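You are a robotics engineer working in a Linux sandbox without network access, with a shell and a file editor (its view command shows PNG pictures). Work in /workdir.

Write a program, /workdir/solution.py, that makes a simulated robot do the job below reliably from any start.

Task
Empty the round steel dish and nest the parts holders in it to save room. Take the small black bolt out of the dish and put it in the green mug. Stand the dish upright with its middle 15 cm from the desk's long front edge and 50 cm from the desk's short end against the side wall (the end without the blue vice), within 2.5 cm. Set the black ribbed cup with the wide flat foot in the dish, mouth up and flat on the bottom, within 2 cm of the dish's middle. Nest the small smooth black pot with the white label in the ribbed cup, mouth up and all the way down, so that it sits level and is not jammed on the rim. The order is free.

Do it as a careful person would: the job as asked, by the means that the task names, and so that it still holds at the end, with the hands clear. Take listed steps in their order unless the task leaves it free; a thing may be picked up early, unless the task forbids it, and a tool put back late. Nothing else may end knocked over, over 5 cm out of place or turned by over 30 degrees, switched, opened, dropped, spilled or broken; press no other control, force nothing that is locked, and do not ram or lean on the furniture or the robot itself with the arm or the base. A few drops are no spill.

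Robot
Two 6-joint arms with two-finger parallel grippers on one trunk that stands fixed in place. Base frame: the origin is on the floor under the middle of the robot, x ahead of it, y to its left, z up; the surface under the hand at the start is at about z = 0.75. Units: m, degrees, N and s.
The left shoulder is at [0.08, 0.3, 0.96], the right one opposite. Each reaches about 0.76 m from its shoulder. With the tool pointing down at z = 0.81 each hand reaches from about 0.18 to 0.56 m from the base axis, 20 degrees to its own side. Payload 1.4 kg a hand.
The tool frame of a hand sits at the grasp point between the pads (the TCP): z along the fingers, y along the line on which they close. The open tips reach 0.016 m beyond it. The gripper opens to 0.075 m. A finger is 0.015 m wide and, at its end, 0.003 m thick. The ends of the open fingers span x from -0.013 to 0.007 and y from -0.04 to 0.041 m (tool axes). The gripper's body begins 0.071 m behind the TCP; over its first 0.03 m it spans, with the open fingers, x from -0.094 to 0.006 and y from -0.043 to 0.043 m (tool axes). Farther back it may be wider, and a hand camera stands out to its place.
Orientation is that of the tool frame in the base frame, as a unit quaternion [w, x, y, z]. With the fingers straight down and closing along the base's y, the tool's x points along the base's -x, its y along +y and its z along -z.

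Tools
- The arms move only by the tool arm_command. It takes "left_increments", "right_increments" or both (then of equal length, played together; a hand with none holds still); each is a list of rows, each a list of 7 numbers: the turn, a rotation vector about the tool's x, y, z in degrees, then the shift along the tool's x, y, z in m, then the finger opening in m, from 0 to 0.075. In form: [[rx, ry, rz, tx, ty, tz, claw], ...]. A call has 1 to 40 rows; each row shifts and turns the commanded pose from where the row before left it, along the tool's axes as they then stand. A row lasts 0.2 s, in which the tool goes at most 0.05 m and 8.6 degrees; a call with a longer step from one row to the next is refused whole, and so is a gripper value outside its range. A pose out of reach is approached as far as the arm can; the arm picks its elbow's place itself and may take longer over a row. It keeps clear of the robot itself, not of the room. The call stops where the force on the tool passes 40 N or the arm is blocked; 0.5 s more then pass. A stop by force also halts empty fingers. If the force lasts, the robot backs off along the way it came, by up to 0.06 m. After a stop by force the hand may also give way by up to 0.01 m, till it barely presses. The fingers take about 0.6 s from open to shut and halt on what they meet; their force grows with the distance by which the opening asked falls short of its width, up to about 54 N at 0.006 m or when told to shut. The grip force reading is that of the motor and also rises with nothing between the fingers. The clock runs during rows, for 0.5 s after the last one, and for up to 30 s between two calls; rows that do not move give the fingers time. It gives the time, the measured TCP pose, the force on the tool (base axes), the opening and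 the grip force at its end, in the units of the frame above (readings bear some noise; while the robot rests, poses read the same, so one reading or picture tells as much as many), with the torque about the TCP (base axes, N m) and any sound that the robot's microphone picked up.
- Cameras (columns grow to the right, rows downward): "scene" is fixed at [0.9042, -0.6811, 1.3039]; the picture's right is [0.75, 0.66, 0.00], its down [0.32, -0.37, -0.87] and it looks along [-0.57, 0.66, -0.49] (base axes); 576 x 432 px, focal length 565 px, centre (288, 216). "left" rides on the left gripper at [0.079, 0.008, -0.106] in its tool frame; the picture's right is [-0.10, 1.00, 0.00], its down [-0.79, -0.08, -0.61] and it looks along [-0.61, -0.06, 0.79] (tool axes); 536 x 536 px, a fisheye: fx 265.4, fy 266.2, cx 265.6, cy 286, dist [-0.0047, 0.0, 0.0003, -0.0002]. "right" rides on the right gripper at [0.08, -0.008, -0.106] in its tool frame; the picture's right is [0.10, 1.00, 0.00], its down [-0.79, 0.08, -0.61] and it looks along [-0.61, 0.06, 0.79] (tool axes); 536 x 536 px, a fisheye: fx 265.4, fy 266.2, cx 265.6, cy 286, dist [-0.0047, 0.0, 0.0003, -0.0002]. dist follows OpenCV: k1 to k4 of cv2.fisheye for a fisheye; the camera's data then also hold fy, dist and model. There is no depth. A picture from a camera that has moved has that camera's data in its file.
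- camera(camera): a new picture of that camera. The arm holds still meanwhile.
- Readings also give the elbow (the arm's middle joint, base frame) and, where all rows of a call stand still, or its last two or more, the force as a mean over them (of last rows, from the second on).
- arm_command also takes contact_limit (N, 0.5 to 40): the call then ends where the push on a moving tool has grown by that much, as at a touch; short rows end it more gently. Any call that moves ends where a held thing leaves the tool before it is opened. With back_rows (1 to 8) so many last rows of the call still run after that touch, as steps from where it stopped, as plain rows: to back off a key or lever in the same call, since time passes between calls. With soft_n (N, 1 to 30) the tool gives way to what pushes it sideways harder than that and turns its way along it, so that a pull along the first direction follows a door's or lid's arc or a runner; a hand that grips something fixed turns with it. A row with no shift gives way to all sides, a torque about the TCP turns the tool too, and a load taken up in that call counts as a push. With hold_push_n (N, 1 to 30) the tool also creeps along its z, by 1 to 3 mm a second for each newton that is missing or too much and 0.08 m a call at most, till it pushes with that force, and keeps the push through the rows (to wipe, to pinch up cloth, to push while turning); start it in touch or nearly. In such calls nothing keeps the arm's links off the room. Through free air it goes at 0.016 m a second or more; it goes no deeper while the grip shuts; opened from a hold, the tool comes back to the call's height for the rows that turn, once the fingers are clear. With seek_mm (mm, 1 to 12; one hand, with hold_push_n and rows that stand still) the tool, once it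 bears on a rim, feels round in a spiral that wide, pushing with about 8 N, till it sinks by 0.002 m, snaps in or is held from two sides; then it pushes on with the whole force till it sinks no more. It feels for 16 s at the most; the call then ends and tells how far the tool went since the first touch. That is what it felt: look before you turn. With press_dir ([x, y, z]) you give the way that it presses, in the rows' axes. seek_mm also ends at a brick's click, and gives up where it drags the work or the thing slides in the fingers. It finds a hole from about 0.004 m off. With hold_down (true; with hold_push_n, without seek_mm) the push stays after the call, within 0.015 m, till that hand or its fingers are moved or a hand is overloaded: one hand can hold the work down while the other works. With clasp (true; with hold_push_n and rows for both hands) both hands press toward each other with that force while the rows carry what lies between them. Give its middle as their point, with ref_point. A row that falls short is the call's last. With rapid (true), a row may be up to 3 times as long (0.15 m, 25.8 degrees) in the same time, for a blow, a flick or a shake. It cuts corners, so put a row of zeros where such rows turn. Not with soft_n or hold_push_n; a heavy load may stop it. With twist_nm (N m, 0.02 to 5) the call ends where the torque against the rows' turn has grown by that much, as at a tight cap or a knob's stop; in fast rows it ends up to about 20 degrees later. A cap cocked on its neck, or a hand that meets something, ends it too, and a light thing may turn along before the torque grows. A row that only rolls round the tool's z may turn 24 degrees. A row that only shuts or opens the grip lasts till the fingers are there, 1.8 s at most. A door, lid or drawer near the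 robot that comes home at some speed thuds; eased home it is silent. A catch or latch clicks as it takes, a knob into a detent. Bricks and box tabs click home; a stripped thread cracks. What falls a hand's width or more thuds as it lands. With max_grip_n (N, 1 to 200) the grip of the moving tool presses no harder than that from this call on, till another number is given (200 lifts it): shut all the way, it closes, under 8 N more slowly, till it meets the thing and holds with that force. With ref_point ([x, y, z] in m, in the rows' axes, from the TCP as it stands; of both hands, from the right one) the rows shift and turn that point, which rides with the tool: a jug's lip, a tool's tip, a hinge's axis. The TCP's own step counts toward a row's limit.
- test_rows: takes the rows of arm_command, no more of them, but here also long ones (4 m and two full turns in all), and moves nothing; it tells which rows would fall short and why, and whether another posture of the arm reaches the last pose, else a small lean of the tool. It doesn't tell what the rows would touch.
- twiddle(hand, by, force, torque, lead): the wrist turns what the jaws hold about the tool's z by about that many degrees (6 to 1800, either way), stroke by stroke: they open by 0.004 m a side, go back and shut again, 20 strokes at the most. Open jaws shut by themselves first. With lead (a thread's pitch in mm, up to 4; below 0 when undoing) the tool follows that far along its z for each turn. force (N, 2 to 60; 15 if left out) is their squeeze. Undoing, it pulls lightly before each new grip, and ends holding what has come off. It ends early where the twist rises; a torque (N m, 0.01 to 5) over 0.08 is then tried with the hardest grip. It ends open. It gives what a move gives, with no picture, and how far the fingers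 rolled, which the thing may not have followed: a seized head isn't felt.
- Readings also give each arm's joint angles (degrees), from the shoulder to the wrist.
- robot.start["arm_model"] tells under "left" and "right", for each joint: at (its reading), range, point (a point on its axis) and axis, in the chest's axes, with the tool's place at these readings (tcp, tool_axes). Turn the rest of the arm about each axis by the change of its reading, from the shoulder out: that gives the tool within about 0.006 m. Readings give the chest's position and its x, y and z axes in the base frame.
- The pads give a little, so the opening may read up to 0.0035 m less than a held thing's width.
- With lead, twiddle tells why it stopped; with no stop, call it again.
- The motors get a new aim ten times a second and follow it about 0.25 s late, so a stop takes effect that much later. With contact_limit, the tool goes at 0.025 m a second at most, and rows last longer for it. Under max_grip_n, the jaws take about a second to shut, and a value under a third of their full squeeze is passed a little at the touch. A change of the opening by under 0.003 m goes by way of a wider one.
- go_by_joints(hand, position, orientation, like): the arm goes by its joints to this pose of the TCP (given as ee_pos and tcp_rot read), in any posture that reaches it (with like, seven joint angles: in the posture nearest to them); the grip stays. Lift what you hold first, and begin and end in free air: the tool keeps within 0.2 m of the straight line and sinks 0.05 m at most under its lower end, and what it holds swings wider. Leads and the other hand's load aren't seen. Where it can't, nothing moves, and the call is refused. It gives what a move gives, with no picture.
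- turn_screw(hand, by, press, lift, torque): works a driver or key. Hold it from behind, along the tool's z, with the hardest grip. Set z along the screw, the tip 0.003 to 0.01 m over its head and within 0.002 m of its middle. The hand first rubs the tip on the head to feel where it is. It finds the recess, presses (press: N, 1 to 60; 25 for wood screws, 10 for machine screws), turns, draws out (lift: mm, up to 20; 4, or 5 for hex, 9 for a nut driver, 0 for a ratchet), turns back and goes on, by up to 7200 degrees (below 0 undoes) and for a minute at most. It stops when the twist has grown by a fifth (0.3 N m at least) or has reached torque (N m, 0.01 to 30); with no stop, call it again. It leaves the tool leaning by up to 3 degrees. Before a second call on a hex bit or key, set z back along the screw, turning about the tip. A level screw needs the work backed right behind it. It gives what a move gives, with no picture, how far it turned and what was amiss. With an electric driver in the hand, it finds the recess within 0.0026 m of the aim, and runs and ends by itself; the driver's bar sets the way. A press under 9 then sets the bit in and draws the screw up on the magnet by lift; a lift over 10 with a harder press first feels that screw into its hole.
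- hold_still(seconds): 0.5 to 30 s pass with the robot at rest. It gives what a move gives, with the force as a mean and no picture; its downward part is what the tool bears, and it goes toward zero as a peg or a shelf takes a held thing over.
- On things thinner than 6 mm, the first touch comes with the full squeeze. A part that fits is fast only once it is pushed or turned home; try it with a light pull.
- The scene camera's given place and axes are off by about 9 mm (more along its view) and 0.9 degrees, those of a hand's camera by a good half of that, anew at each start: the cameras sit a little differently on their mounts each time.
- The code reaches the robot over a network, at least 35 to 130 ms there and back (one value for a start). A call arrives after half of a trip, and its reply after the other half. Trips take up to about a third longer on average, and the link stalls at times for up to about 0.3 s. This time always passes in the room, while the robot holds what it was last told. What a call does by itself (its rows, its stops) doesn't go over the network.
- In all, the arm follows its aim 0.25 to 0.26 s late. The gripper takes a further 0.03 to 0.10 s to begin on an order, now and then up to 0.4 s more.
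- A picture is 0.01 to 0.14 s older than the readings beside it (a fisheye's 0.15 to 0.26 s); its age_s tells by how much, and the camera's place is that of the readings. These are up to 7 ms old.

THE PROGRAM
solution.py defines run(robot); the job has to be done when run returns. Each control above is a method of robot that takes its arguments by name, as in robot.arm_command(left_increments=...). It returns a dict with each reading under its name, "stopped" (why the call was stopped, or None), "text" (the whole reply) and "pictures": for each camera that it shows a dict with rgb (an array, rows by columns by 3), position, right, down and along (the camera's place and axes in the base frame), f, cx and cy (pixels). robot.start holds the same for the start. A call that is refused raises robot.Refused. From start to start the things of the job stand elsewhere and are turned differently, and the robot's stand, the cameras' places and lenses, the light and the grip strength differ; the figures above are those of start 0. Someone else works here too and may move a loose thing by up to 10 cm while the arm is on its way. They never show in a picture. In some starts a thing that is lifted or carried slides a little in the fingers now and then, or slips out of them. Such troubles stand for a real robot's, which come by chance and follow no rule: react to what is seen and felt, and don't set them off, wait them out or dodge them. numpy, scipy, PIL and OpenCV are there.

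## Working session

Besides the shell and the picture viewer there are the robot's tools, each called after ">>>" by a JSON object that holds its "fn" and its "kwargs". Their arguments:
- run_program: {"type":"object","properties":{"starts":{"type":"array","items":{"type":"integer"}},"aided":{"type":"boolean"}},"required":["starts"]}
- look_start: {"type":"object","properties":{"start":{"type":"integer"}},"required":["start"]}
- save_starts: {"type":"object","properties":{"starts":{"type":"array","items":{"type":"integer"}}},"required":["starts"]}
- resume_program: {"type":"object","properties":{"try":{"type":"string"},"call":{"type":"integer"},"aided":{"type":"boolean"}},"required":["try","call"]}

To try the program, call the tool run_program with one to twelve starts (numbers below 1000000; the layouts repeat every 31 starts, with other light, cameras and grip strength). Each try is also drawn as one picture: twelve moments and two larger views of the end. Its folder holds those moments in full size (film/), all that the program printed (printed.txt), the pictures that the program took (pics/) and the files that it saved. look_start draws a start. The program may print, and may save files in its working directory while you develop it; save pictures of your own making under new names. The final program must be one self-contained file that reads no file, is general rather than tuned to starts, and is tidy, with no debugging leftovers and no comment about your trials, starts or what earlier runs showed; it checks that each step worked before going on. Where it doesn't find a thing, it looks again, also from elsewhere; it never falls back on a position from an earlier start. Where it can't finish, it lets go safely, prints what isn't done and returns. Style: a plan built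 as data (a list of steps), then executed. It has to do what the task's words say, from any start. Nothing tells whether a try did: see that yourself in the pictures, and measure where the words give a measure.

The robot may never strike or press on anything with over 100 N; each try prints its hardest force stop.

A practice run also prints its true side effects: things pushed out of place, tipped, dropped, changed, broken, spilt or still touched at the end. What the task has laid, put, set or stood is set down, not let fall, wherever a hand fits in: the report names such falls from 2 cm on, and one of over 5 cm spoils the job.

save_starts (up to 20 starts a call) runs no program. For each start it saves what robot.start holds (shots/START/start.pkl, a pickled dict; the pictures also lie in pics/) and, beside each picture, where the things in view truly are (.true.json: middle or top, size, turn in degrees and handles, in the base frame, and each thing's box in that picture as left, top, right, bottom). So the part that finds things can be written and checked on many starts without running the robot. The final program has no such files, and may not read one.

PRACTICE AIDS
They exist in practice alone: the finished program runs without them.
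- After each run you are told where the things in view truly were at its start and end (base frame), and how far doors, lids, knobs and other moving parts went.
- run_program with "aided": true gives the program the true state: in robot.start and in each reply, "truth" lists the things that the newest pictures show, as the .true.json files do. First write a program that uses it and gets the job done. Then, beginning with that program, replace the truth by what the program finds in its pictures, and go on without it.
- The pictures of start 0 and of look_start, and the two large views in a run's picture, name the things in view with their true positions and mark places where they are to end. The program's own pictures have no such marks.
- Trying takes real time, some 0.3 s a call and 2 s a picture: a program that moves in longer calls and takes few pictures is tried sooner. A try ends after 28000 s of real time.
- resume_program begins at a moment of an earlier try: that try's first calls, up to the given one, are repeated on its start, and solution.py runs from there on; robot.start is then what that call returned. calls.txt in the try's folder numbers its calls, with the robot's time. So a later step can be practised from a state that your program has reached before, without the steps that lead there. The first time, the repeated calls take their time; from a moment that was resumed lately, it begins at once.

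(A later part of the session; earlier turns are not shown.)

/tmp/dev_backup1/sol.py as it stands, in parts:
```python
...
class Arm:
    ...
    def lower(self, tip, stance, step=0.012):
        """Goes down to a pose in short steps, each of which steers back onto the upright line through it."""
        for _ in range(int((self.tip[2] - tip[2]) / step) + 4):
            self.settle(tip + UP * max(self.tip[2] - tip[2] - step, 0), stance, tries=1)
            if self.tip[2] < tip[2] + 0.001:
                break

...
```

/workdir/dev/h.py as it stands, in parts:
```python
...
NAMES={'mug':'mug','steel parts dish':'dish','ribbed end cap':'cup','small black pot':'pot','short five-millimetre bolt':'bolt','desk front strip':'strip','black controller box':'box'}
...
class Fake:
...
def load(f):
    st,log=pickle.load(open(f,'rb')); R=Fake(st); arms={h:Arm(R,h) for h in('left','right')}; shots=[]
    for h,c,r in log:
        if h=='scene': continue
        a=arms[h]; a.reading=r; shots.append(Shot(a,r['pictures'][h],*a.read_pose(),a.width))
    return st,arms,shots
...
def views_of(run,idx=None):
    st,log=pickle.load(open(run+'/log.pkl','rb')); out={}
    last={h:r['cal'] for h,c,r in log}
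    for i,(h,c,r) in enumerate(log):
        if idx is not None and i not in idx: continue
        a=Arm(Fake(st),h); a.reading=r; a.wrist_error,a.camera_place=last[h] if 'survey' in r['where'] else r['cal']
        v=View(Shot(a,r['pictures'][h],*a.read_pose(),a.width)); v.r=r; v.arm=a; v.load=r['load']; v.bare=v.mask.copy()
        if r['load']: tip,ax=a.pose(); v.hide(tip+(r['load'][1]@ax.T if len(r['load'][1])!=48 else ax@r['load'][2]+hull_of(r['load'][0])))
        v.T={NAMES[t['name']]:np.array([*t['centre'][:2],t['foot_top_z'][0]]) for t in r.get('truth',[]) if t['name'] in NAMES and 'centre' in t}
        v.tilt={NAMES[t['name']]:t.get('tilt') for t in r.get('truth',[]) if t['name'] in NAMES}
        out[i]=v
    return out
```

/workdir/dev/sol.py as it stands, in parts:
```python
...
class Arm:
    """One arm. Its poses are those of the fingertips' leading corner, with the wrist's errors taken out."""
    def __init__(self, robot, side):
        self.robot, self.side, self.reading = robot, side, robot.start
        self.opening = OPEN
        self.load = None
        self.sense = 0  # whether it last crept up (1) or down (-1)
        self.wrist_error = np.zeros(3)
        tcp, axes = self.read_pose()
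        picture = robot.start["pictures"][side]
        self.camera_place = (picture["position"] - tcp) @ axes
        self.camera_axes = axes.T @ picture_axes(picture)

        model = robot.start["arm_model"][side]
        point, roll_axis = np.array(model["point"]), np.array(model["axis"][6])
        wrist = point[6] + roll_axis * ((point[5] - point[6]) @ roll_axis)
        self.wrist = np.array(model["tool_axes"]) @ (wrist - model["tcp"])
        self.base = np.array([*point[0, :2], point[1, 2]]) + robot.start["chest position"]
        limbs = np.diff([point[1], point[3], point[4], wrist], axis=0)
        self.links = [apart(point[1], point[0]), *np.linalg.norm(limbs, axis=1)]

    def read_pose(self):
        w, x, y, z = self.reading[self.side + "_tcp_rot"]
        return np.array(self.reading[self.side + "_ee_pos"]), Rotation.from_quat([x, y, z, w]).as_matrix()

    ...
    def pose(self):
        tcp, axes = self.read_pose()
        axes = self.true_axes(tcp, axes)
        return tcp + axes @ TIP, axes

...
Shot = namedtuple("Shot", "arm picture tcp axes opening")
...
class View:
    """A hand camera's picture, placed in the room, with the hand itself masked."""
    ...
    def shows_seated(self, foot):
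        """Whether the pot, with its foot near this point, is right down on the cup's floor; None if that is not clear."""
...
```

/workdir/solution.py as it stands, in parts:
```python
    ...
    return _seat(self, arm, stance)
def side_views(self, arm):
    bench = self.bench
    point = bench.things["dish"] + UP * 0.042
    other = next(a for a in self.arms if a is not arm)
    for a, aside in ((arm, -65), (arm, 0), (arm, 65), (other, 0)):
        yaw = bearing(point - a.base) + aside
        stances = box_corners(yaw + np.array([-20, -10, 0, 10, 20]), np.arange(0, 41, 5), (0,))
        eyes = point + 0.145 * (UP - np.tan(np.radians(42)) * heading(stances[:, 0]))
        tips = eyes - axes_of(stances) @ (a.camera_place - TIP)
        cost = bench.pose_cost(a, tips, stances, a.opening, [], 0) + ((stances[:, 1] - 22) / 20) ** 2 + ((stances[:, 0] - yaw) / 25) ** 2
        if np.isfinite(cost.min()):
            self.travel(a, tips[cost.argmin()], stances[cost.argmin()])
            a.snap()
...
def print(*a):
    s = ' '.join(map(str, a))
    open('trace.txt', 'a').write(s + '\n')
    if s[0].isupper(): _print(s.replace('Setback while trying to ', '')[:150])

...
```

```bash
cd /workdir; cp dev/sol.py solution.py; cat > dev/t70.py <<'EOF'
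from h import *
D=[]
for run in sorted(glob.glob('runs/064_start*')):
    st,log=pickle.load(open(run+'/log.pkl','rb'))
    for i,(h,c,r) in enumerate(log):
        w=r['where']
        T={NAMES[t['name']]:t for t in r.get('truth',[]) if t['name'] in NAMES}
        if not('pot' in T and 'cup' in T and 'dish' in T): continue
        if np.hypot(*np.subtract(T['pot']['centre'],T['cup']['centre'])[:2])>0.01: continue
        if not any(k in w for k in('_s','_c','seat','confirm','inspect')) or '/nest' in w: continue
        a=Arm(Fake(st),h); a.robot=None; a.reading={k:v for k,v in r.items() if k not in('pictures','truth')}; a.wrist_error,a.camera_place=r['cal']
        shot=Shot(a,r['pictures'][h],*a.read_pose(),a.width)
        foot=None
        if r['load']: tip,ax=a.pose(); foot=tip+ax@r['load'][2]
        kind='held' if r['load'] else 'side' if 'side_views' in w else 'inspect' if 'inspect' in w else 'confirm'
        dz=round(1000*(T['pot']['centre'][2]-T['cup']['centre'][2]))-9
        D.append(dict(run=run[14:],i=i,call=c,kind=kind,shot=shot,foot=foot,dz=dz,T=T,things=r['things'],where=w))
pickle.dump(D,open('dev/seat3.pkl','wb'))
for run in dict.fromkeys(d['run'] for d in D):
    print(run,' '.join('%s%s:%d%s'%(d['kind'][0],d['shot'].arm.side[0].upper(),d['dz'],'('+str(View(d['shot']).shows_seated(d['foot']))[0]+')' if d['kind']=='held' else '') for d in D if d['run']==run))
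calls=pickle.load(open('runs/064_start195/calls.pkl','rb'))
for n,(name,k,r) in enumerate(calls):
    if r.get('stopped') or 'force' in r.get('text','').lower() and 'stop' in r.get('text','').lower(): print(n,name,r['where'],r.get('stopped'),r['text'][:300])
EOF
python3 dev/t70.py
```

```text
171 hL:0(T) cL:0 sL:0 sL:0 sL:0 sR:0 hL:1(T) cL:0 sL:0 sL:0 sL:0 sR:0 iL:0 iR:0
175 hL:3(N) cL:3 sL:3 sL:3 sL:3 hL:1(N) hL:1(N) hL:1(T) cL:0 sL:0 sL:0 sL:0 cL:0 cL:0 iL:0 iR:0
177 hL:4(F) cL:4 sL:4 sL:4 sL:4 sR:4 hL:1(T) cL:0 sL:0 sL:0 sL:0 sR:0 iL:0 iR:0
179 hL:1(T) cL:0 sL:0 sL:0 sL:0 hL:1(T) cL:0 sL:0 sL:0 sL:0 iL:0 iR:0
186 hL:0(T) cL:0 sL:0 sL:0 sL:0 sR:0 hL:1(T) cL:0 sL:0 sL:0 sL:0 sR:0 iL:0 iR:0
188 hL:1(T) cL:0 sL:0 sL:0 sL:0 sR:0 hL:1(T) cL:0 sL:0 sL:0 sL:0 sR:0 iL:0 iR:0
190 hR:6(F) cR:5 sR:5 sR:5 sR:5 hR:5(F) hR:5(N) hR:5(F) hR:5(F) hR:1(T) cR:0 sR:0 sR:0 sR:0 iL:0 iR:0
192 hL:1(T) cL:1 sL:1 sL:1 sL:1 sR:1 hL:1(N) hL:1(T) cL:0 sL:0 sL:0 sL:0 sR:0 iL:0 iR:0
194 hL:5(F) cL:5 sL:5 sL:5 sL:5 sR:5 hL:5(F) hL:6(F) hL:0(T) cL:0 sL:0 sL:0 sL:0 sR:0 iL:0 iR:0
195 hL:5(F) cL:5 sL:5 sL:5 sL:5 sR:5 hL:4(F) hL:0(T) cL:0 sL:0 sL:0 sL:0 sR:0 iL:0 iR:0
196 hR:1(T) cR:0 sR:0 sR:0 sR:0 hR:0(T) cR:0 sR:0 sR:0 sR:0 iL:0 iR:0
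85 hL:0(T) cL:0 sL:0 sL:0 sL:0 sR:0 hL:1(T) cL:0 sL:0 sL:0 sL:0 sR:0 iL:0 iR:0
58 arm_command attempt/attempt/bring/play/take/grip stopped in row 1 (right hand): the force on the tool passed its limit at 40 N (the readings are from after the stop); the commanded pose is now the measured one time: 82.3
left_ee_pos: [0.2835, 0.3281, 1.0043]
left_tcp_rot: [0.025, 0.184, 0.982, 0.018]
left_wrist_force: [-0.6, 0.2, 0.1]
left_mean force: [1.74, -0.48, 0.56]
left_torque: [0.01, -0.02, -0.01]
left_width: 0.0751
left_finger_force: 0.0
left_joint angles: [-1.8, -4.3, 0.0, 102.9, 78.1, 91.4, -23.
59 arm_command attempt/attempt/bring/play/take/lift/creep None time: 83.2
left_ee_pos: [0.2836, 0.3281, 1.0043]
left_tcp_rot: [0.025, 0.184, 0.982, 0.018]
left_wrist_force: [-0.1, -0.8, -0.4]
left_torque: [-0.01, 0.01, -0.02]
left_width: 0.0751
left_finger_force: 0.0
left_joint angles: [-1.7, -4.3, 0.0, 102.9, 78.1, 91.4, -23.0]
left_elbow: [0.0594, 0.3021, 1.2
60 arm_command attempt/attempt/bring/play/take/lift/creep None time: 84.0
left_ee_pos: [0.2836, 0.3281, 1.0043]
left_tcp_rot: [0.025, 0.184, 0.982, 0.018]
left_wrist_force: [0.1, -0.1, -0.6]
left_torque: [0.02, 0.01, -0.01]
left_width: 0.0751
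left_finger_force: 0.1
left_joint angles: [-1.7, -4.3, 0.0, 102.9, 78.1, 91.4, -23.0]
left_elbow: [0.0594, 0.3021, 1.222
61 arm_command attempt/attempt/bring/play/take/lift/creep None time: 84.8
left_ee_pos: [0.2836, 0.3281, 1.0043]
left_tcp_rot: [0.025, 0.184, 0.982, 0.018]
left_wrist_force: [0.1, -0.5, 0.3]
left_torque: [-0.01, 0.02, -0.02]
left_width: 0.0751
left_finger_force: 0.0
left_joint angles: [-1.7, -4.3, 0.0, 102.9, 78.1, 91.4, -23.0]
left_elbow: [0.0594, 0.3021, 1.222
62 arm_command attempt/attempt/bring/play/drop_in_mug/approach/travel/creep None time: 85.7
left_ee_pos: [0.2836, 0.3281, 1.0043]
left_tcp_rot: [0.025, 0.184, 0.982, 0.018]
left_wrist_force: [-0.9, -0.2, 0.0]
left_torque: [0.02, -0.01, 0.02]
left_width: 0.0751
left_finger_force: 0.0
left_joint angles: [-1.8, -4.3, 0.0, 102.9, 78.1, 91.4, -23.0]
left_elbow: [0.0594, 0.3021, 1.222
63 arm_command attempt/attempt/bring/play/drop_in_mug/approach/travel None time: 89.3
left_ee_pos: [0.2836, 0.3281, 1.0043]
left_tcp_rot: [0.025, 0.184, 0.982, 0.018]
left_wrist_force: [0.4, -0.3, 0.3]
left_torque: [-0.04, 0.01, -0.02]
left_width: 0.0751
left_finger_force: 0.1
left_joint angles: [-1.8, -4.3, 0.0, 102.9, 78.1, 91.4, -23.0]
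left_elbow: [0.0594, 0.3021, 1.222
64 arm_command attempt/attempt/bring/play/drop_in_mug/approach/travel/settle None time: 90.1
left_ee_pos: [0.2836, 0.3281, 1.0043]
left_tcp_rot: [0.025, 0.184, 0.982, 0.018]
left_wrist_force: [0.7, 0.1, 0.5]
left_torque: [0.01, 0.0, 0.02]
left_width: 0.0751
left_finger_force: 0.1
left_joint angles: [-1.8, -4.3, 0.0, 102.9, 78.1, 91.4, -23.0]
left_elbow: [0.0594, 0.3021, 1.2228]
r
65 hold_still attempt/attempt/bring/play/drop_in_mug/approach/sight/look/wait None time: 91.6
left_ee_pos: [0.2836, 0.3281, 1.0043]
left_tcp_rot: [0.025, 0.184, 0.982, 0.018]
left_wrist_force: [0.8, 0.0, 0.4]
left_mean force: [-0.09, -0.35, -0.11]
left_torque: [-0.01, 0.02, 0.01]
left_width: 0.0751
left_finger_force: 0.1
left_joint angles: [-1.8, -4.3, 0.0, 102.9, 78.1, 91.4, -23.
67 arm_command attempt/attempt/bring/play/drop_in_mug/approach/creep None time: 93.3
left_ee_pos: [0.2836, 0.3282, 1.0043]
left_tcp_rot: [0.025, 0.184, 0.982, 0.018]
left_wrist_force: [0.4, 0.5, 0.8]
left_torque: [0.02, -0.01, 0.03]
left_width: 0.0751
left_finger_force: 0.0
left_joint angles: [-1.8, -4.3, 0.0, 102.9, 78.1, 91.4, -23.0]
left_elbow: [0.0594, 0.3021, 1.2228]
68 arm_command attempt/attempt/bring/play/drop_in_mug/approach/creep None time: 94.2
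left_ee_pos: [0.2836, 0.3281, 1.0043]
left_tcp_rot: [0.025, 0.184, 0.982, 0.018]
left_wrist_force: [0.2, 0.5, 0.1]
left_torque: [0.02, 0.01, -0.01]
left_width: 0.0751
left_finger_force: 0.0
left_joint angles: [-1.8, -4.3, 0.0, 102.9, 78.1, 91.4, -23.0]
left_elbow: [0.0594, 0.3021, 1.2228]
69 hold_still attempt/attempt/bring/play/drop_in_mug/approach/sight/look/wait None time: 95.5
left_ee_pos: [0.2836, 0.3281, 1.0043]
left_tcp_rot: [0.025, 0.184, 0.982, 0.018]
left_wrist_force: [-0.2, 0.6, -1.1]
left_mean force: [0.01, -0.47, -0.16]
left_torque: [0.0, 0.01, 0.01]
left_width: 0.0751
left_finger_force: 0.1
left_joint angles: [-1.8, -4.3, 0.0, 102.9, 78.1, 91.4, -23.0
71 arm_command attempt/attempt/bring/play/drop_in_mug/creep None time: 97.2
left_ee_pos: [0.2836, 0.3281, 1.0043]
left_tcp_rot: [0.025, 0.184, 0.982, 0.018]
left_wrist_force: [-0.3, 1.3, -0.5]
left_torque: [-0.02, 0.01, 0.0]
left_width: 0.0751
left_finger_force: 0.0
left_joint angles: [-1.8, -4.3, 0.0, 102.9, 78.1, 91.4, -23.0]
left_elbow: [0.0594, 0.3021, 1.2228
72 arm_command attempt/attempt/bring/play/drop_in_mug/creep None time: 98.0
left_ee_pos: [0.2836, 0.3282, 1.0043]
left_tcp_rot: [0.025, 0.184, 0.982, 0.018]
left_wrist_force: [1.3, -0.3, 0.8]
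left_torque: [0.03, 0.03, 0.0]
left_width: 0.0751
left_finger_force: 0.2
left_joint angles: [-1.8, -4.3, 0.0, 102.9, 78.1, 91.4, -23.0]
left_elbow: [0.0594, 0.3021, 1.2228]

73 arm_command attempt/attempt/bring/play/drop_in_mug/creep None time: 99.0
left_ee_pos: [0.2836, 0.3282, 1.0043]
left_tcp_rot: [0.025, 0.184, 0.982, 0.018]
left_wrist_force: [-0.1, 0.4, 0.2]
left_torque: [0.02, 0.01, 0.03]
left_width: 0.0751
left_finger_force: 0.0
left_joint angles: [-1.8, -4.3, 0.0, 102.9, 78.1, 91.4, -23.0]
left_elbow: [0.0594, 0.3021, 1.2228]
74 arm_command attempt/attempt/bring/play/drop_in_mug/creep None time: 99.8
left_ee_pos: [0.2836, 0.3282, 1.0043]
left_tcp_rot: [0.026, 0.184, 0.982, 0.018]
left_wrist_force: [-0.1, -0.9, -0.6]
left_torque: [0.02, 0.03, 0.0]
left_width: 0.0751
left_finger_force: 0.1
left_joint angles: [-1.8, -4.3, 0.0, 102.9, 78.1, 91.4, -23.0]
left_elbow: [0.0594, 0.3021, 1.2228
75 arm_command attempt/attempt/bring/play/drop_in_mug/creep None time: 100.7
left_ee_pos: [0.2836, 0.3282, 1.0043]
left_tcp_rot: [0.026, 0.184, 0.982, 0.018]
left_wrist_force: [0.0, -0.7, 0.4]
left_torque: [0.01, 0.0, 0.01]
left_width: 0.0751
left_finger_force: 0.1
left_joint angles: [-1.8, -4.3, 0.0, 102.9, 78.1, 91.4, -23.0]
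left_elbow: [0.0594, 0.3021, 1.2228]
76 arm_command attempt/attempt/bring/play/drop_in_mug/creep None time: 101.5
left_ee_pos: [0.2836, 0.3282, 1.0043]
left_tcp_rot: [0.026, 0.184, 0.982, 0.018]
left_wrist_force: [0.2, 0.3, -0.6]
left_torque: [-0.02, -0.01, 0.0]
left_width: 0.0751
left_finger_force: 0.0
left_joint angles: [-1.8, -4.3, 0.0, 102.9, 78.1, 91.4, -23.0]
left_elbow: [0.0594, 0.3021, 1.222
77 arm_command attempt/attempt/bring/play/drop_in_mug/creep None time: 102.3
left_ee_pos: [0.2836, 0.3282, 1.0043]
left_tcp_rot: [0.026, 0.184, 0.982, 0.018]
left_wrist_force: [0.2, 0.3, 0.5]
left_torque: [0.02, 0.0, -0.02]
left_width: 0.0751
left_finger_force: 0.1
left_joint angles: [-1.8, -4.3, 0.0, 102.9, 78.1, 91.4, -23.0]
left_elbow: [0.0594, 0.3021, 1.2228]
78 arm_command attempt/attempt/bring/play/drop_in_mug/creep None time: 103.1
left_ee_pos: [0.2836, 0.3282, 1.0043]
left_tcp_rot: [0.026, 0.184, 0.982, 0.018]
left_wrist_force: [-0.4, 0.3, -0.8]
left_torque: [-0.02, -0.01, -0.01]
left_width: 0.0751
left_finger_force: 0.1
left_joint angles: [-1.8, -4.3, 0.0, 102.9, 78.1, 91.4, -23.0]
left_elbow: [0.0594, 0.3021, 1.
79 arm_command attempt/attempt/bring/play/drop_in_mug/creep None time: 103.9
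left_ee_pos: [0.2836, 0.3282, 1.0043]
left_tcp_rot: [0.026, 0.184, 0.982, 0.018]
left_wrist_force: [0.3, 0.2, 0.2]
left_torque: [0.0, 0.01, -0.03]
left_width: 0.0751
left_finger_force: 0.1
left_joint angles: [-1.8, -4.3, 0.0, 102.9, 78.1, 91.4, -23.0]
left_elbow: [0.0594, 0.3021, 1.2228]
80 arm_command attempt/attempt/bring/play/drop_in_mug/grip None time: 105.3
left_ee_pos: [0.2836, 0.3282, 1.0043]
left_tcp_rot: [0.026, 0.184, 0.982, 0.018]
left_wrist_force: [-0.3, 0.1, 0.4]
left_mean force: [0.07, -0.1, 0.03]
left_torque: [-0.01, 0.02, 0.02]
left_width: 0.0751
left_finger_force: 0.1
left_joint angles: [-1.8, -4.3, 0.0, 102.9, 78.1, 91.4, -23.0
81 arm_command attempt/attempt/bring/play/drop_in_mug/grip None time: 106.6
left_ee_pos: [0.2836, 0.3282, 1.0043]
left_tcp_rot: [0.026, 0.184, 0.982, 0.018]
left_wrist_force: [-0.7, 0.2, -0.1]
left_mean force: [0.04, -0.33, 0.05]
left_torque: [-0.03, -0.03, 0.01]
left_width: 0.0751
left_finger_force: 0.1
left_joint angles: [-1.8, -4.3, 0.0, 102.9, 78.1, 91.4, -2
82 arm_command attempt/attempt/bring/play/drop_in_mug/creep None time: 107.4
left_ee_pos: [0.2836, 0.3282, 1.0043]
left_tcp_rot: [0.026, 0.184, 0.982, 0.018]
left_wrist_force: [-0.8, -0.5, 0.8]
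left_torque: [-0.02, 0.02, 0.01]
left_width: 0.0751
left_finger_force: 0.1
left_joint angles: [-1.8, -4.3, 0.0, 102.9, 78.1, 91.4, -23.0]
left_elbow: [0.0594, 0.3021, 1.22
83 arm_command attempt/attempt/bring/play/drop_in_mug/creep None time: 108.2
left_ee_pos: [0.2836, 0.3282, 1.0043]
left_tcp_rot: [0.026, 0.184, 0.982, 0.018]
left_wrist_force: [0.1, 0.1, -0.5]
left_torque: [-0.01, -0.02, -0.02]
left_width: 0.0751
left_finger_force: 0.0
left_joint angles: [-1.8, -4.3, 0.0, 102.9, 78.1, 91.4, -23.0]
left_elbow: [0.0594, 0.3021, 1.2
84 arm_command attempt/attempt/bring/play/drop_in_mug/creep None time: 109.0
left_ee_pos: [0.2836, 0.3282, 1.0043]
left_tcp_rot: [0.026, 0.184, 0.982, 0.018]
left_wrist_force: [-0.7, 0.3, 0.2]
left_torque: [-0.03, -0.01, -0.01]
left_width: 0.0751
left_finger_force: 0.1
left_joint angles: [-1.8, -4.3, 0.0, 102.9, 78.1, 91.4, -23.0]
left_elbow: [0.0594, 0.3021, 1.2
85 arm_command attempt/attempt/bring/play/drop_in_mug/creep None time: 109.8
left_ee_pos: [0.2836, 0.3282, 1.0043]
left_tcp_rot: [0.026, 0.184, 0.982, 0.018]
left_wrist_force: [0.6, -0.6, 0.5]
left_torque: [-0.01, -0.02, 0.01]
left_width: 0.0751
left_finger_force: 0.0
left_joint angles: [-1.8, -4.3, 0.0, 102.9, 78.1, 91.4, -23.0]
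left_elbow: [0.0594, 0.3021, 1.22
86 arm_command attempt/attempt/bring/play/drop_in_mug/creep None time: 110.7
left_ee_pos: [0.2836, 0.3282, 1.0043]
left_tcp_rot: [0.026, 0.184, 0.982, 0.018]
left_wrist_force: [-0.3, -0.3, -0.4]
left_torque: [0.0, 0.02, -0.02]
left_width: 0.0751
left_finger_force: 0.0
left_joint angles: [-1.8, -4.3, 0.0, 102.9, 78.1, 91.4, -23.0]
left_elbow: [0.0594, 0.3021, 1.22
87 arm_command attempt/attempt/bring/play/drop_in_mug/creep None time: 111.5
left_ee_pos: [0.2836, 0.3282, 1.0043]
left_tcp_rot: [0.026, 0.184, 0.982, 0.018]
left_wrist_force: [-0.5, -0.1, 0.5]
left_torque: [0.0, 0.0, 0.01]
left_width: 0.0751
left_finger_force: 0.0
left_joint angles: [-1.8, -4.3, 0.0, 102.9, 78.1, 91.4, -23.0]
left_elbow: [0.0594, 0.3021, 1.2228]
88 arm_command attempt/attempt/bring/play/drop_in_mug/creep None time: 112.3
left_ee_pos: [0.2836, 0.3282, 1.0043]
left_tcp_rot: [0.026, 0.184, 0.982, 0.018]
left_wrist_force: [0.8, -0.7, 0.0]
left_torque: [0.0, -0.01, 0.0]
left_width: 0.0751
left_finger_force: 0.1
left_joint angles: [-1.8, -4.3, 0.0, 102.9, 78.1, 91.4, -23.0]
left_elbow: [0.0594, 0.3021, 1.2228]
89 arm_command attempt/attempt/bring/play/drop_in_mug/creep None time: 113.1
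left_ee_pos: [0.2836, 0.3282, 1.0043]
left_tcp_rot: [0.026, 0.184, 0.982, 0.018]
left_wrist_force: [-0.4, 0.1, 0.2]
left_torque: [0.0, -0.01, 0.02]
left_width: 0.0751
left_finger_force: 0.1
left_joint angles: [-1.8, -4.3, 0.0, 102.9, 78.1, 91.4, -23.0]
left_elbow: [0.0594, 0.3021, 1.2228
90 arm_command attempt/attempt/bring/play/drop_in_mug/creep None time: 114.0
left_ee_pos: [0.2836, 0.3282, 1.0043]
left_tcp_rot: [0.026, 0.184, 0.982, 0.018]
left_wrist_force: [0.2, 0.2, 0.5]
left_torque: [0.0, -0.01, 0.0]
left_width: 0.0751
left_finger_force: 0.1
left_joint angles: [-1.8, -4.3, 0.0, 102.9, 78.1, 91.4, -23.0]
left_elbow: [0.0594, 0.3021, 1.2228]

91 arm_command attempt/attempt/bring/play/drop_in_mug/creep None time: 114.8
left_ee_pos: [0.2836, 0.3282, 1.0043]
left_tcp_rot: [0.026, 0.184, 0.982, 0.018]
left_wrist_force: [-0.2, 0.2, -0.3]
left_torque: [-0.02, -0.03, 0.01]
left_width: 0.0751
left_finger_force: 0.1
left_joint angles: [-1.8, -4.3, 0.0, 102.9, 78.1, 91.4, -23.0]
left_elbow: [0.0594, 0.3021, 1.2
92 hold_still attempt/attempt/bring/play/drop_in_mug/look/wait None time: 116.1
left_ee_pos: [0.2836, 0.3282, 1.0043]
left_tcp_rot: [0.026, 0.184, 0.982, 0.018]
left_wrist_force: [-0.1, -0.4, 0.2]
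left_mean force: [-0.22, -0.27, 0.1]
left_torque: [0.01, 0.02, 0.01]
left_width: 0.0751
left_finger_force: 0.1
left_joint angles: [-1.8, -4.3, 0.0, 102.9, 78.1, 91.4, -23.
94 arm_command attempt/attempt/find_bolt/travel None time: 120.0
left_ee_pos: [0.2836, 0.3282, 1.0043]
left_tcp_rot: [0.026, 0.184, 0.982, 0.018]
left_wrist_force: [0.6, 0.0, 0.3]
left_torque: [-0.03, -0.01, 0.01]
left_width: 0.0751
left_finger_force: 0.0
left_joint angles: [-1.8, -4.3, 0.0, 102.9, 78.1, 91.4, -23.0]
left_elbow: [0.0594, 0.3021, 1.222
95 arm_command attempt/attempt/find_bolt/travel/settle None time: 120.8
left_ee_pos: [0.2836, 0.3282, 1.0043]
left_tcp_rot: [0.026, 0.184, 0.982, 0.018]
left_wrist_force: [-0.2, -1.3, 0.5]
left_torque: [-0.01, -0.02, 0.03]
left_width: 0.0751
left_finger_force: 0.1
left_joint angles: [-1.8, -4.3, 0.0, 102.9, 78.1, 91.4, -23.0]
left_elbow: [0.0594, 0.3021, 1.2
96 hold_still attempt/attempt/find_bolt/look/wait None time: 122.2
left_ee_pos: [0.2836, 0.3282, 1.0044]
left_tcp_rot: [0.026, 0.184, 0.982, 0.018]
left_wrist_force: [-1.0, -0.1, -0.6]
left_mean force: [-0.08, -0.31, 0.1]
left_torque: [0.01, 0.0, 0.0]
left_width: 0.0751
left_finger_force: 0.1
left_joint angles: [-1.8, -4.3, 0.0, 102.9, 78.1, 91.4, -23.0
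98 arm_command attempt/attempt/bring/play/take/grip None time: 124.4
left_ee_pos: [0.2836, 0.3283, 1.0043]
left_tcp_rot: [0.026, 0.184, 0.982, 0.018]
left_wrist_force: [-0.6, 0.0, 0.3]
left_mean force: [0.14, -0.25, -0.08]
left_torque: [0.03, -0.02, 0.02]
left_width: 0.0342
left_finger_force: 0.1
left_joint angles: [-1.8, -4.3, 0.0, 102.9, 78.1, 91.4, -23
99 arm_command attempt/attempt/bring/play/take/approach/travel/park/visit/travel/creep None time: 125.3
left_ee_pos: [0.2836, 0.3283, 1.0044]
left_tcp_rot: [0.026, 0.184, 0.982, 0.018]
left_wrist_force: [0.3, -0.3, -0.6]
< truncated lines 354-2290 >
...ing/play/set_down/nest/creep None time: 427.9
left_ee_pos: [0.4667, 0.0947, 0.8157]
left_tcp_rot: [0.164, 0.263, 0.95, -0.028]
left_wrist_force: [0.9, -0.8, 3.6]
left_torque: [0.02, 0.06, 0.03]
left_width: 0.0546
left_finger_force: 53.4
left_joint angles: [27.4, 39.8, 0.0, 88.6, 32.4, 90.7, -3.7]
left_elbow: [0.2276, 0.2132, 1.1618]
339 arm_command attempt/attempt/bring/play/set_down/_s/seat/rock None time: 436.6
left_ee_pos: [0.4677, 0.0969, 0.8151]
left_tcp_rot: [0.164, 0.268, 0.949, -0.032]
left_wrist_force: [-0.4, 1.7, 3.4]
left_torque: [-0.06, 0.04, -0.03]
left_width: 0.0546
left_finger_force: 54.2
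left_joint angles: [26.9, 39.8, 0.0, 88.9, 32.0, 90.0, -4.6]
left_elbow: [0.2274, 0.2143, 1.16
340 hold_still attempt/attempt/bring/play/set_down/_s/seat/wait None time: 437.9
left_ee_pos: [0.4677, 0.0968, 0.8152]
left_tcp_rot: [0.164, 0.268, 0.949, -0.032]
left_wrist_force: [-0.1, -0.3, 3.3]
left_mean force: [1.07, 0.37, 2.92]
left_torque: [-0.03, 0.11, -0.02]
left_width: 0.0546
left_finger_force: 54.0
left_joint angles: [26.9, 39.8, 0.0, 88.9, 32.0, 90.0, -4
342 arm_command attempt/attempt/bring/play/set_down/_s/seat/rock None time: 447.1
left_ee_pos: [0.4664, 0.0974, 0.8121]
left_tcp_rot: [0.163, 0.268, 0.949, -0.028]
left_wrist_force: [4.9, -1.5, 2.4]
left_torque: [0.02, 0.06, -0.06]
left_width: 0.0546
left_finger_force: 53.7
left_joint angles: [27.2, 40.0, 0.0, 89.3, 31.6, 90.6, -4.5]
left_elbow: [0.2308, 0.2144, 1.159
343 hold_still attempt/attempt/bring/play/set_down/_s/seat/wait None time: 448.4
left_ee_pos: [0.4663, 0.0974, 0.812]
left_tcp_rot: [0.163, 0.268, 0.949, -0.028]
left_wrist_force: [3.1, -0.6, 1.0]
left_mean force: [4.01, -1.33, 2.27]
left_torque: [0.01, 0.08, -0.01]
left_width: 0.0546
left_finger_force: 53.4
left_joint angles: [27.2, 40.0, 0.0, 89.3, 31.6, 90.6, -4.5
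345 arm_command attempt/attempt/bring/play/set_down/release/grip None time: 450.2
left_ee_pos: [0.465, 0.0981, 0.8101]
left_tcp_rot: [0.161, 0.268, 0.949, -0.027]
left_wrist_force: [2.2, -1.0, 1.2]
left_mean force: [2.9, -0.83, 1.36]
left_torque: [0.05, 0.04, -0.02]
left_width: 0.0744
left_finger_force: 0.1
left_joint angles: [27.2, 40.0, 0.0, 89.8, 31.4, 90.6, -4.5]

346 arm_command attempt/attempt/bring/play/set_down/release/creep None time: 451.0
left_ee_pos: [0.4597, 0.1003, 0.8103]
left_tcp_rot: [0.15, 0.269, 0.951, -0.025]
left_wrist_force: [2.7, -1.2, -1.9]
left_torque: [-0.01, 0.02, -0.06]
left_width: 0.0744
left_finger_force: 0.1
left_joint angles: [27.2, 39.9, 0.0, 89.7, 32.9, 90.6, -4.5]
left_elbow: [0.2281, 0.2151, 1.163
347 arm_command attempt/attempt/bring/play/set_down/release/creep None time: 451.8
left_ee_pos: [0.4643, 0.0983, 0.8183]
left_tcp_rot: [0.161, 0.268, 0.949, -0.027]
left_wrist_force: [1.8, -0.5, -2.8]
left_torque: [-0.01, -0.01, -0.04]
left_width: 0.0744
left_finger_force: 0.0
left_joint angles: [27.2, 39.1, 0.0, 89.3, 32.8, 90.6, -4.5]
left_elbow: [0.2244, 0.2138, 1.1
348 arm_command attempt/attempt/bring/play/set_down/release/creep None time: 452.6
left_ee_pos: [0.4662, 0.0976, 0.8292]
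left_tcp_rot: [0.164, 0.268, 0.949, -0.028]
left_wrist_force: [1.9, -0.9, -2.2]
left_torque: [0.02, -0.07, -0.04]
left_width: 0.0744
left_finger_force: 0.0
left_joint angles: [27.1, 38.3, 0.0, 88.0, 34.6, 90.6, -4.5]
left_elbow: [0.2241, 0.2151, 1.16
349 arm_command attempt/attempt/bring/play/set_down/release/creep None time: 453.4
left_ee_pos: [0.4641, 0.0992, 0.8381]
left_tcp_rot: [0.163, 0.268, 0.949, -0.028]
left_wrist_force: [0.0, 0.2, -2.0]
left_torque: [-0.01, 0.0, 0.0]
left_width: 0.0744
left_finger_force: 0.0
left_joint angles: [27.1, 37.1, 0.0, 87.9, 36.0, 90.5, -4.5]
left_elbow: [0.2197, 0.218, 1.1735]
r
350 arm_command attempt/attempt/bring/play/set_down/release/creep None time: 454.2
left_ee_pos: [0.4668, 0.0966, 0.8428]
left_tcp_rot: [0.167, 0.27, 0.948, -0.029]
left_wrist_force: [7.2, -2.4, -2.2]
left_torque: [-0.02, 0.09, 0.05]
left_width: 0.0744
left_finger_force: 0.1
left_joint angles: [27.2, 37.0, 0.0, 86.9, 36.6, 90.4, -4.8]
left_elbow: [0.2225, 0.2187, 1.1702
351 arm_command attempt/attempt/bring/play/set_down/release/creep None time: 455.0
left_ee_pos: [0.4638, 0.0994, 0.8614]
left_tcp_rot: [0.163, 0.269, 0.949, -0.029]
left_wrist_force: [0.2, 0.4, -2.7]
left_torque: [-0.05, -0.07, 0.04]
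left_width: 0.0744
left_finger_force: 0.0
left_joint angles: [27.0, 35.3, 0.0, 85.2, 40.5, 90.4, -4.8]
left_elbow: [0.2158, 0.2211, 1.176
352 arm_command attempt/attempt/bring/play/set_down/release/creep None time: 455.9
left_ee_pos: [0.4654, 0.0983, 0.8713]
left_tcp_rot: [0.163, 0.27, 0.949, -0.029]
left_wrist_force: [-0.2, -0.6, -3.5]
left_torque: [-0.06, -0.1, 0.02]
left_width: 0.0744
left_finger_force: 0.1
left_joint angles: [27.0, 35.1, 0.0, 83.2, 42.7, 90.4, -4.8]
left_elbow: [0.215, 0.2229, 1.177]
353 hold_still attempt/attempt/bring/play/set_down/_c/confirm/look/wait None time: 457.2
left_ee_pos: [0.4653, 0.098, 0.8712]
left_tcp_rot: [0.163, 0.27, 0.949, -0.029]
left_wrist_force: [-0.1, -0.4, -2.2]
left_mean force: [0.3, 0.23, -2.12]
left_torque: [-0.03, -0.03, 0.03]
left_width: 0.0744
left_finger_force: 0.1
left_joint angles: [27.1, 35.1, 0.0, 83.2, 42.7, 90.4, -4.8
355 arm_command attempt/attempt/bring/play/set_down/_c/side_views/travel None time: 462.1
left_ee_pos: [0.4672, 0.1138, 0.8905]
left_tcp_rot: [0.151, 0.718, 0.673, -0.096]
left_wrist_force: [-2.5, 1.1, -0.2]
left_torque: [0.01, -0.01, 0.07]
left_width: 0.0744
left_finger_force: 0.1
left_joint angles: [23.4, 33.3, 0.0, 81.2, 53.6, 73.1, -68.6]
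left_elbow: [0.2075, 0.2337, 1.18
356 arm_command attempt/attempt/bring/play/set_down/_c/side_views/travel/settle None time: 462.9
left_ee_pos: [0.4667, 0.1163, 0.8815]
left_tcp_rot: [0.142, 0.718, 0.674, -0.1]
left_wrist_force: [-3.0, -0.1, 0.8]
left_torque: [-0.01, 0.02, 0.06]
left_width: 0.0744
left_finger_force: 0.0
left_joint angles: [23.1, 34.5, 0.0, 81.2, 53.6, 73.1, -68.8]
left_elbow: [0.2178, 0.2329, 1.1755
357 hold_still attempt/attempt/bring/play/set_down/_c/side_views/wait None time: 464.2
left_ee_pos: [0.4667, 0.1163, 0.8816]
left_tcp_rot: [0.142, 0.718, 0.674, -0.1]
left_wrist_force: [-3.9, 0.7, -0.1]
left_mean force: [-3.53, 0.79, -0.16]
left_torque: [0.03, -0.02, 0.02]
left_width: 0.0744
left_finger_force: 0.0
left_joint angles: [23.1, 34.5, 0.0, 81.2, 53.6, 73.1, -68.
359 arm_command attempt/attempt/bring/play/set_down/_c/side_views/travel None time: 467.0
left_ee_pos: [0.4446, 0.1025, 0.8702]
left_tcp_rot: [0.187, 0.239, 0.952, -0.035]
left_wrist_force: [0.7, 0.1, -1.4]
left_torque: [-0.03, 0.01, -0.03]
left_width: 0.0744
left_finger_force: 0.0
left_joint angles: [27.7, 28.4, 0.0, 94.6, 35.1, 91.1, -0.7]
left_elbow: [0.1871, 0.2299, 1.190
360 arm_command attempt/attempt/bring/play/set_down/_c/side_views/travel/settle None time: 467.9
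left_ee_pos: [0.4449, 0.0985, 0.8796]
left_tcp_rot: [0.198, 0.236, 0.951, -0.036]
left_wrist_force: [1.3, 0.8, -1.0]
left_torque: [-0.02, 0.01, -0.03]
left_width: 0.0744
left_finger_force: 0.1
left_joint angles: [28.3, 27.1, 0.0, 94.6, 35.2, 91.7, 0.0]
left_elbow: [0.1814, 0.234, 1.1956]
361 hold_still attempt/attempt/bring/play/set_down/_c/side_views/wait None time: 469.2
left_ee_pos: [0.4448, 0.0985, 0.8796]
left_tcp_rot: [0.198, 0.236, 0.951, -0.036]
left_wrist_force: [3.9, -0.8, -0.5]
left_mean force: [3.3, -1.04, -0.12]
left_torque: [0.03, 0.01, -0.04]
left_width: 0.0744
left_finger_force: 0.0
left_joint angles: [28.3, 27.1, 0.0, 94.6, 35.1, 91.7, 0.0
363 arm_command attempt/attempt/bring/play/set_down/_c/side_views/travel None time: 471.9
left_ee_pos: [0.4508, 0.0712, 0.8867]
left_tcp_rot: [0.197, -0.32, 0.926, 0.038]
left_wrist_force: [-6.1, 5.1, -1.4]
left_torque: [-0.04, -0.08, -0.07]
left_width: 0.0744
left_finger_force: 0.2
left_joint angles: [32.8, 35.4, 0.0, 78.8, 54.6, 110.4, 68.9]
left_elbow: [0.2047, 0.2081, 1.1
364 arm_command attempt/attempt/bring/play/set_down/_c/side_views/travel/settle None time: 472.8
left_ee_pos: [0.4507, 0.0714, 0.8816]
left_tcp_rot: [0.194, -0.314, 0.929, 0.042]
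left_wrist_force: [-8.1, 5.4, -1.4]
left_torque: [-0.07, -0.04, -0.02]
left_width: 0.0744
left_finger_force: 0.0
left_joint angles: [32.8, 36.2, 0.0, 78.7, 54.6, 110.4, 68.3]
left_elbow: [0.2079, 0.2049, 1.
365 hold_still attempt/attempt/bring/play/set_down/_c/side_views/wait None time: 474.1
left_ee_pos: [0.4509, 0.0718, 0.8814]
left_tcp_rot: [0.193, -0.315, 0.928, 0.042]
left_wrist_force: [-3.8, 3.8, -0.5]
left_mean force: [-3.64, 2.99, -0.27]
left_torque: [-0.05, -0.02, 0.02]
left_width: 0.0744
left_finger_force: 0.2
left_joint angles: [32.8, 36.2, 0.0, 78.7, 54.6, 110.4, 
367 arm_command attempt/attempt/bring/play/set_down/_c/side_views/travel/park/visit/travel/creep None time: 475.1
left_ee_pos: [0.4499, 0.0724, 0.8861]
left_tcp_rot: [0.191, -0.314, 0.929, 0.045]
left_wrist_force: [-7.2, 5.0, -2.2]
left_torque: [-0.05, -0.08, 0.03]
left_width: 0.0744
left_finger_force: 0.0
left_joint angles: [32.7, 36.2, 0.0, 77.5, 56.2, 110.4, 68.3]
left_elbow: [0.2079, 0.2049, 1.1
368 arm_command attempt/attempt/bring/play/set_down/_c/side_views/travel/park/visit/travel/creep None time: 475.9
left_ee_pos: [0.4511, 0.071, 0.8911]
left_tcp_rot: [0.192, -0.313, 0.929, 0.043]
left_wrist_force: [-5.8, 4.4, -1.8]
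left_torque: [-0.03, -0.05, 0.01]
left_width: 0.0744
left_finger_force: 0.1
left_joint angles: [32.8, 36.2, 0.0, 76.4, 57.1, 110.4, 68.3]
left_elbow: [0.2079, 0.2049, 1.17
369 arm_command attempt/attempt/bring/play/set_down/_c/side_views/travel/park/visit/travel None time: 479.7
left_ee_pos: [0.2892, 0.3272, 1.0066]
left_tcp_rot: [0.026, 0.181, 0.983, 0.018]
left_wrist_force: [4.7, 0.2, 4.0]
left_torque: [-0.03, -0.05, 0.01]
left_width: 0.0744
left_finger_force: 0.1
left_joint angles: [-1.5, -3.2, 0.0, 101.3, 78.5, 91.5, -22.4]
left_elbow: [0.0653, 0.3013, 1.223
370 arm_command attempt/attempt/bring/play/set_down/_c/side_views/travel None time: 485.4
left_ee_pos: [0.2887, 0.3273, 1.0062]
left_tcp_rot: [0.025, 0.181, 0.983, 0.019]
left_wrist_force: [3.5, -0.6, 2.2]
left_torque: [0.01, -0.07, 0.03]
left_width: 0.0744
left_finger_force: 0.1
left_joint angles: [-1.5, -3.2, 0.0, 101.4, 78.5, 91.5, -22.4]
left_elbow: [0.0653, 0.3013, 1.223
371 arm_command attempt/attempt/bring/play/set_down/_c/side_views/travel/settle None time: 486.2
left_ee_pos: [0.2886, 0.327, 1.0061]
left_tcp_rot: [0.025, 0.181, 0.983, 0.019]
left_wrist_force: [2.6, -0.7, 1.0]
left_torque: [-0.01, -0.01, 0.0]
left_width: 0.0744
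left_finger_force: 0.0
left_joint angles: [-1.5, -3.2, 0.0, 101.5, 78.5, 91.5, -22.4]
left_elbow: [0.0653, 0.3013, 1.2234
372 arm_command attempt/attempt/bring/play/set_down/_c/side_views/travel/settle None time: 487.0
left_ee_pos: [0.2886, 0.327, 1.0061]
left_tcp_rot: [0.025, 0.181, 0.983, 0.019]
left_wrist_force: [3.0, -0.1, 1.8]
left_torque: [-0.02, 0.0, 0.02]
left_width: 0.0744
left_finger_force: 0.0
left_joint angles: [-1.5, -3.2, 0.0, 101.5, 78.5, 91.5, -22.4]
left_elbow: [0.0653, 0.3013, 1.2234]
373 hold_still attempt/attempt/bring/play/set_down/_c/side_views/wait None time: 488.3
left_ee_pos: [0.2886, 0.3271, 1.0061]
left_tcp_rot: [0.025, 0.181, 0.983, 0.019]
left_wrist_force: [2.9, -0.7, 1.4]
left_mean force: [2.4, -0.49, 1.43]
left_torque: [0.01, 0.0, 0.05]
left_width: 0.0744
left_finger_force: 0.1
left_joint angles: [-1.5, -3.2, 0.0, 101.5, 78.5, 91.5, -22.4]

375 arm_command attempt/attempt/inspect/visit/travel/park/visit/travel None time: 494.2
left_ee_pos: [0.2884, 0.3271, 1.006]
left_tcp_rot: [0.025, 0.181, 0.983, 0.019]
left_wrist_force: [2.5, -0.1, 1.2]
left_torque: [-0.01, -0.03, 0.04]
left_width: 0.0744
left_finger_force: 0.0
left_joint angles: [-1.5, -3.2, 0.0, 101.5, 78.5, 91.5, -22.4]
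left_elbow: [0.0653, 0.3013, 1.223
376 arm_command attempt/attempt/inspect/visit/travel None time: 496.0
left_ee_pos: [0.2655, 0.2198, 1.0238]
left_tcp_rot: [0.029, 0.097, 0.995, 0.005]
left_wrist_force: [2.4, -0.1, 0.2]
left_torque: [-0.05, 0.05, -0.04]
left_width: 0.0744
left_finger_force: 0.1
left_joint angles: [20.5, -3.9, 0.0, 97.9, 82.9, 91.4, 9.3]
left_elbow: [0.0639, 0.2983, 1.2194]
377 hold_still attempt/attempt/inspect/look/wait None time: 497.3
left_ee_pos: [0.2654, 0.2198, 1.0237]
left_tcp_rot: [0.029, 0.098, 0.995, 0.005]
left_wrist_force: [1.7, 0.3, 0.5]
left_mean force: [2.41, 0.19, 1.02]
left_torque: [-0.06, 0.0, -0.05]
left_width: 0.0744
left_finger_force: 0.1
left_joint angles: [20.5, -3.9, 0.0, 97.9, 82.9, 91.4, 9.2]
le
379 arm_command attempt/attempt/inspect/visit/travel/park/visit/travel None time: 499.7
left_ee_pos: [0.2827, 0.327, 1.0105]
left_tcp_rot: [0.021, 0.184, 0.982, 0.02]
left_wrist_force: [4.4, 0.4, 3.0]
left_torque: [0.04, 0.03, 0.08]
left_width: 0.0744
left_finger_force: 0.1
left_joint angles: [-1.4, -4.0, 0.0, 101.3, 80.0, 91.7, -22.7]
left_elbow: [0.0605, 0.3019, 1.2233]
r
380 arm_command attempt/attempt/inspect/visit/travel/park/visit/travel/settle None time: 500.6
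left_ee_pos: [0.2861, 0.3286, 1.0077]
left_tcp_rot: [0.028, 0.183, 0.982, 0.02]
left_wrist_force: [2.9, -1.2, 2.0]
left_torque: [0.04, 0.05, 0.07]
left_width: 0.0744
left_finger_force: 0.1
left_joint angles: [-1.7, -4.0, 0.0, 101.9, 78.5, 91.6, -22.9]
left_elbow: [0.0612, 0.2987, 1.2253]
381 arm_command attempt/attempt/inspect/visit/travel None time: 502.2
left_ee_pos: [0.286, 0.3286, 1.0076]
left_tcp_rot: [0.028, 0.183, 0.982, 0.02]
left_wrist_force: [1.9, -0.6, 1.1]
left_torque: [0.02, 0.05, 0.04]
left_width: 0.0744
left_finger_force: 0.0
left_joint angles: [-1.7, -4.0, 0.0, 101.9, 78.6, 91.7, -22.9]
left_elbow: [0.0612, 0.2987, 1.2253]

382 hold_still attempt/attempt/inspect/look/wait None time: 503.5
left_ee_pos: [0.286, 0.3286, 1.0076]
left_tcp_rot: [0.028, 0.183, 0.982, 0.02]
left_wrist_force: [1.4, -0.5, 1.4]
left_mean force: [2.0, -0.69, 1.54]
left_torque: [0.04, 0.05, 0.02]
left_width: 0.0744
left_finger_force: 0.1
left_joint angles: [-1.7, -4.1, 0.0, 101.9, 78.6, 91.7, -22.9]
l
384 arm_command attempt/attempt/draw_back/park/visit/travel None time: 505.6
left_ee_pos: [0.2859, 0.3286, 1.0076]
left_tcp_rot: [0.028, 0.183, 0.982, 0.02]
left_wrist_force: [0.7, -0.4, 2.0]
left_torque: [0.02, 0.03, 0.06]
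left_width: 0.0744
left_finger_force: 0.0
left_joint angles: [-1.7, -4.1, 0.0, 101.9, 78.6, 91.7, -22.9]
left_elbow: [0.0612, 0.2987, 1.2253]
385 arm_command attempt/attempt/draw_back/park/visit/travel/settle None time: 506.4
left_ee_pos: [0.2859, 0.3286, 1.0075]
left_tcp_rot: [0.028, 0.183, 0.982, 0.02]
left_wrist_force: [1.2, 0.0, 1.6]
left_torque: [0.05, 0.04, 0.03]
left_width: 0.0744
left_finger_force: 0.0
left_joint angles: [-1.7, -4.1, 0.0, 101.9, 78.6, 91.7, -22.9]
left_elbow: [0.0612, 0.2987, 1.2253]

386 arm_command attempt/attempt/draw_back/park/visit/travel None time: 507.2
left_ee_pos: [0.2859, 0.3285, 1.0074]
left_tcp_rot: [0.028, 0.183, 0.983, 0.019]
left_wrist_force: [-2.7, -0.9, -0.9]
left_torque: [0.03, 0.03, 0.03]
left_width: 0.0744
left_finger_force: 0.0
left_joint angles: [-1.8, -4.0, 0.0, 101.9, 78.6, 91.5, -22.9]
left_elbow: [0.0612, 0.2987, 1.22
```

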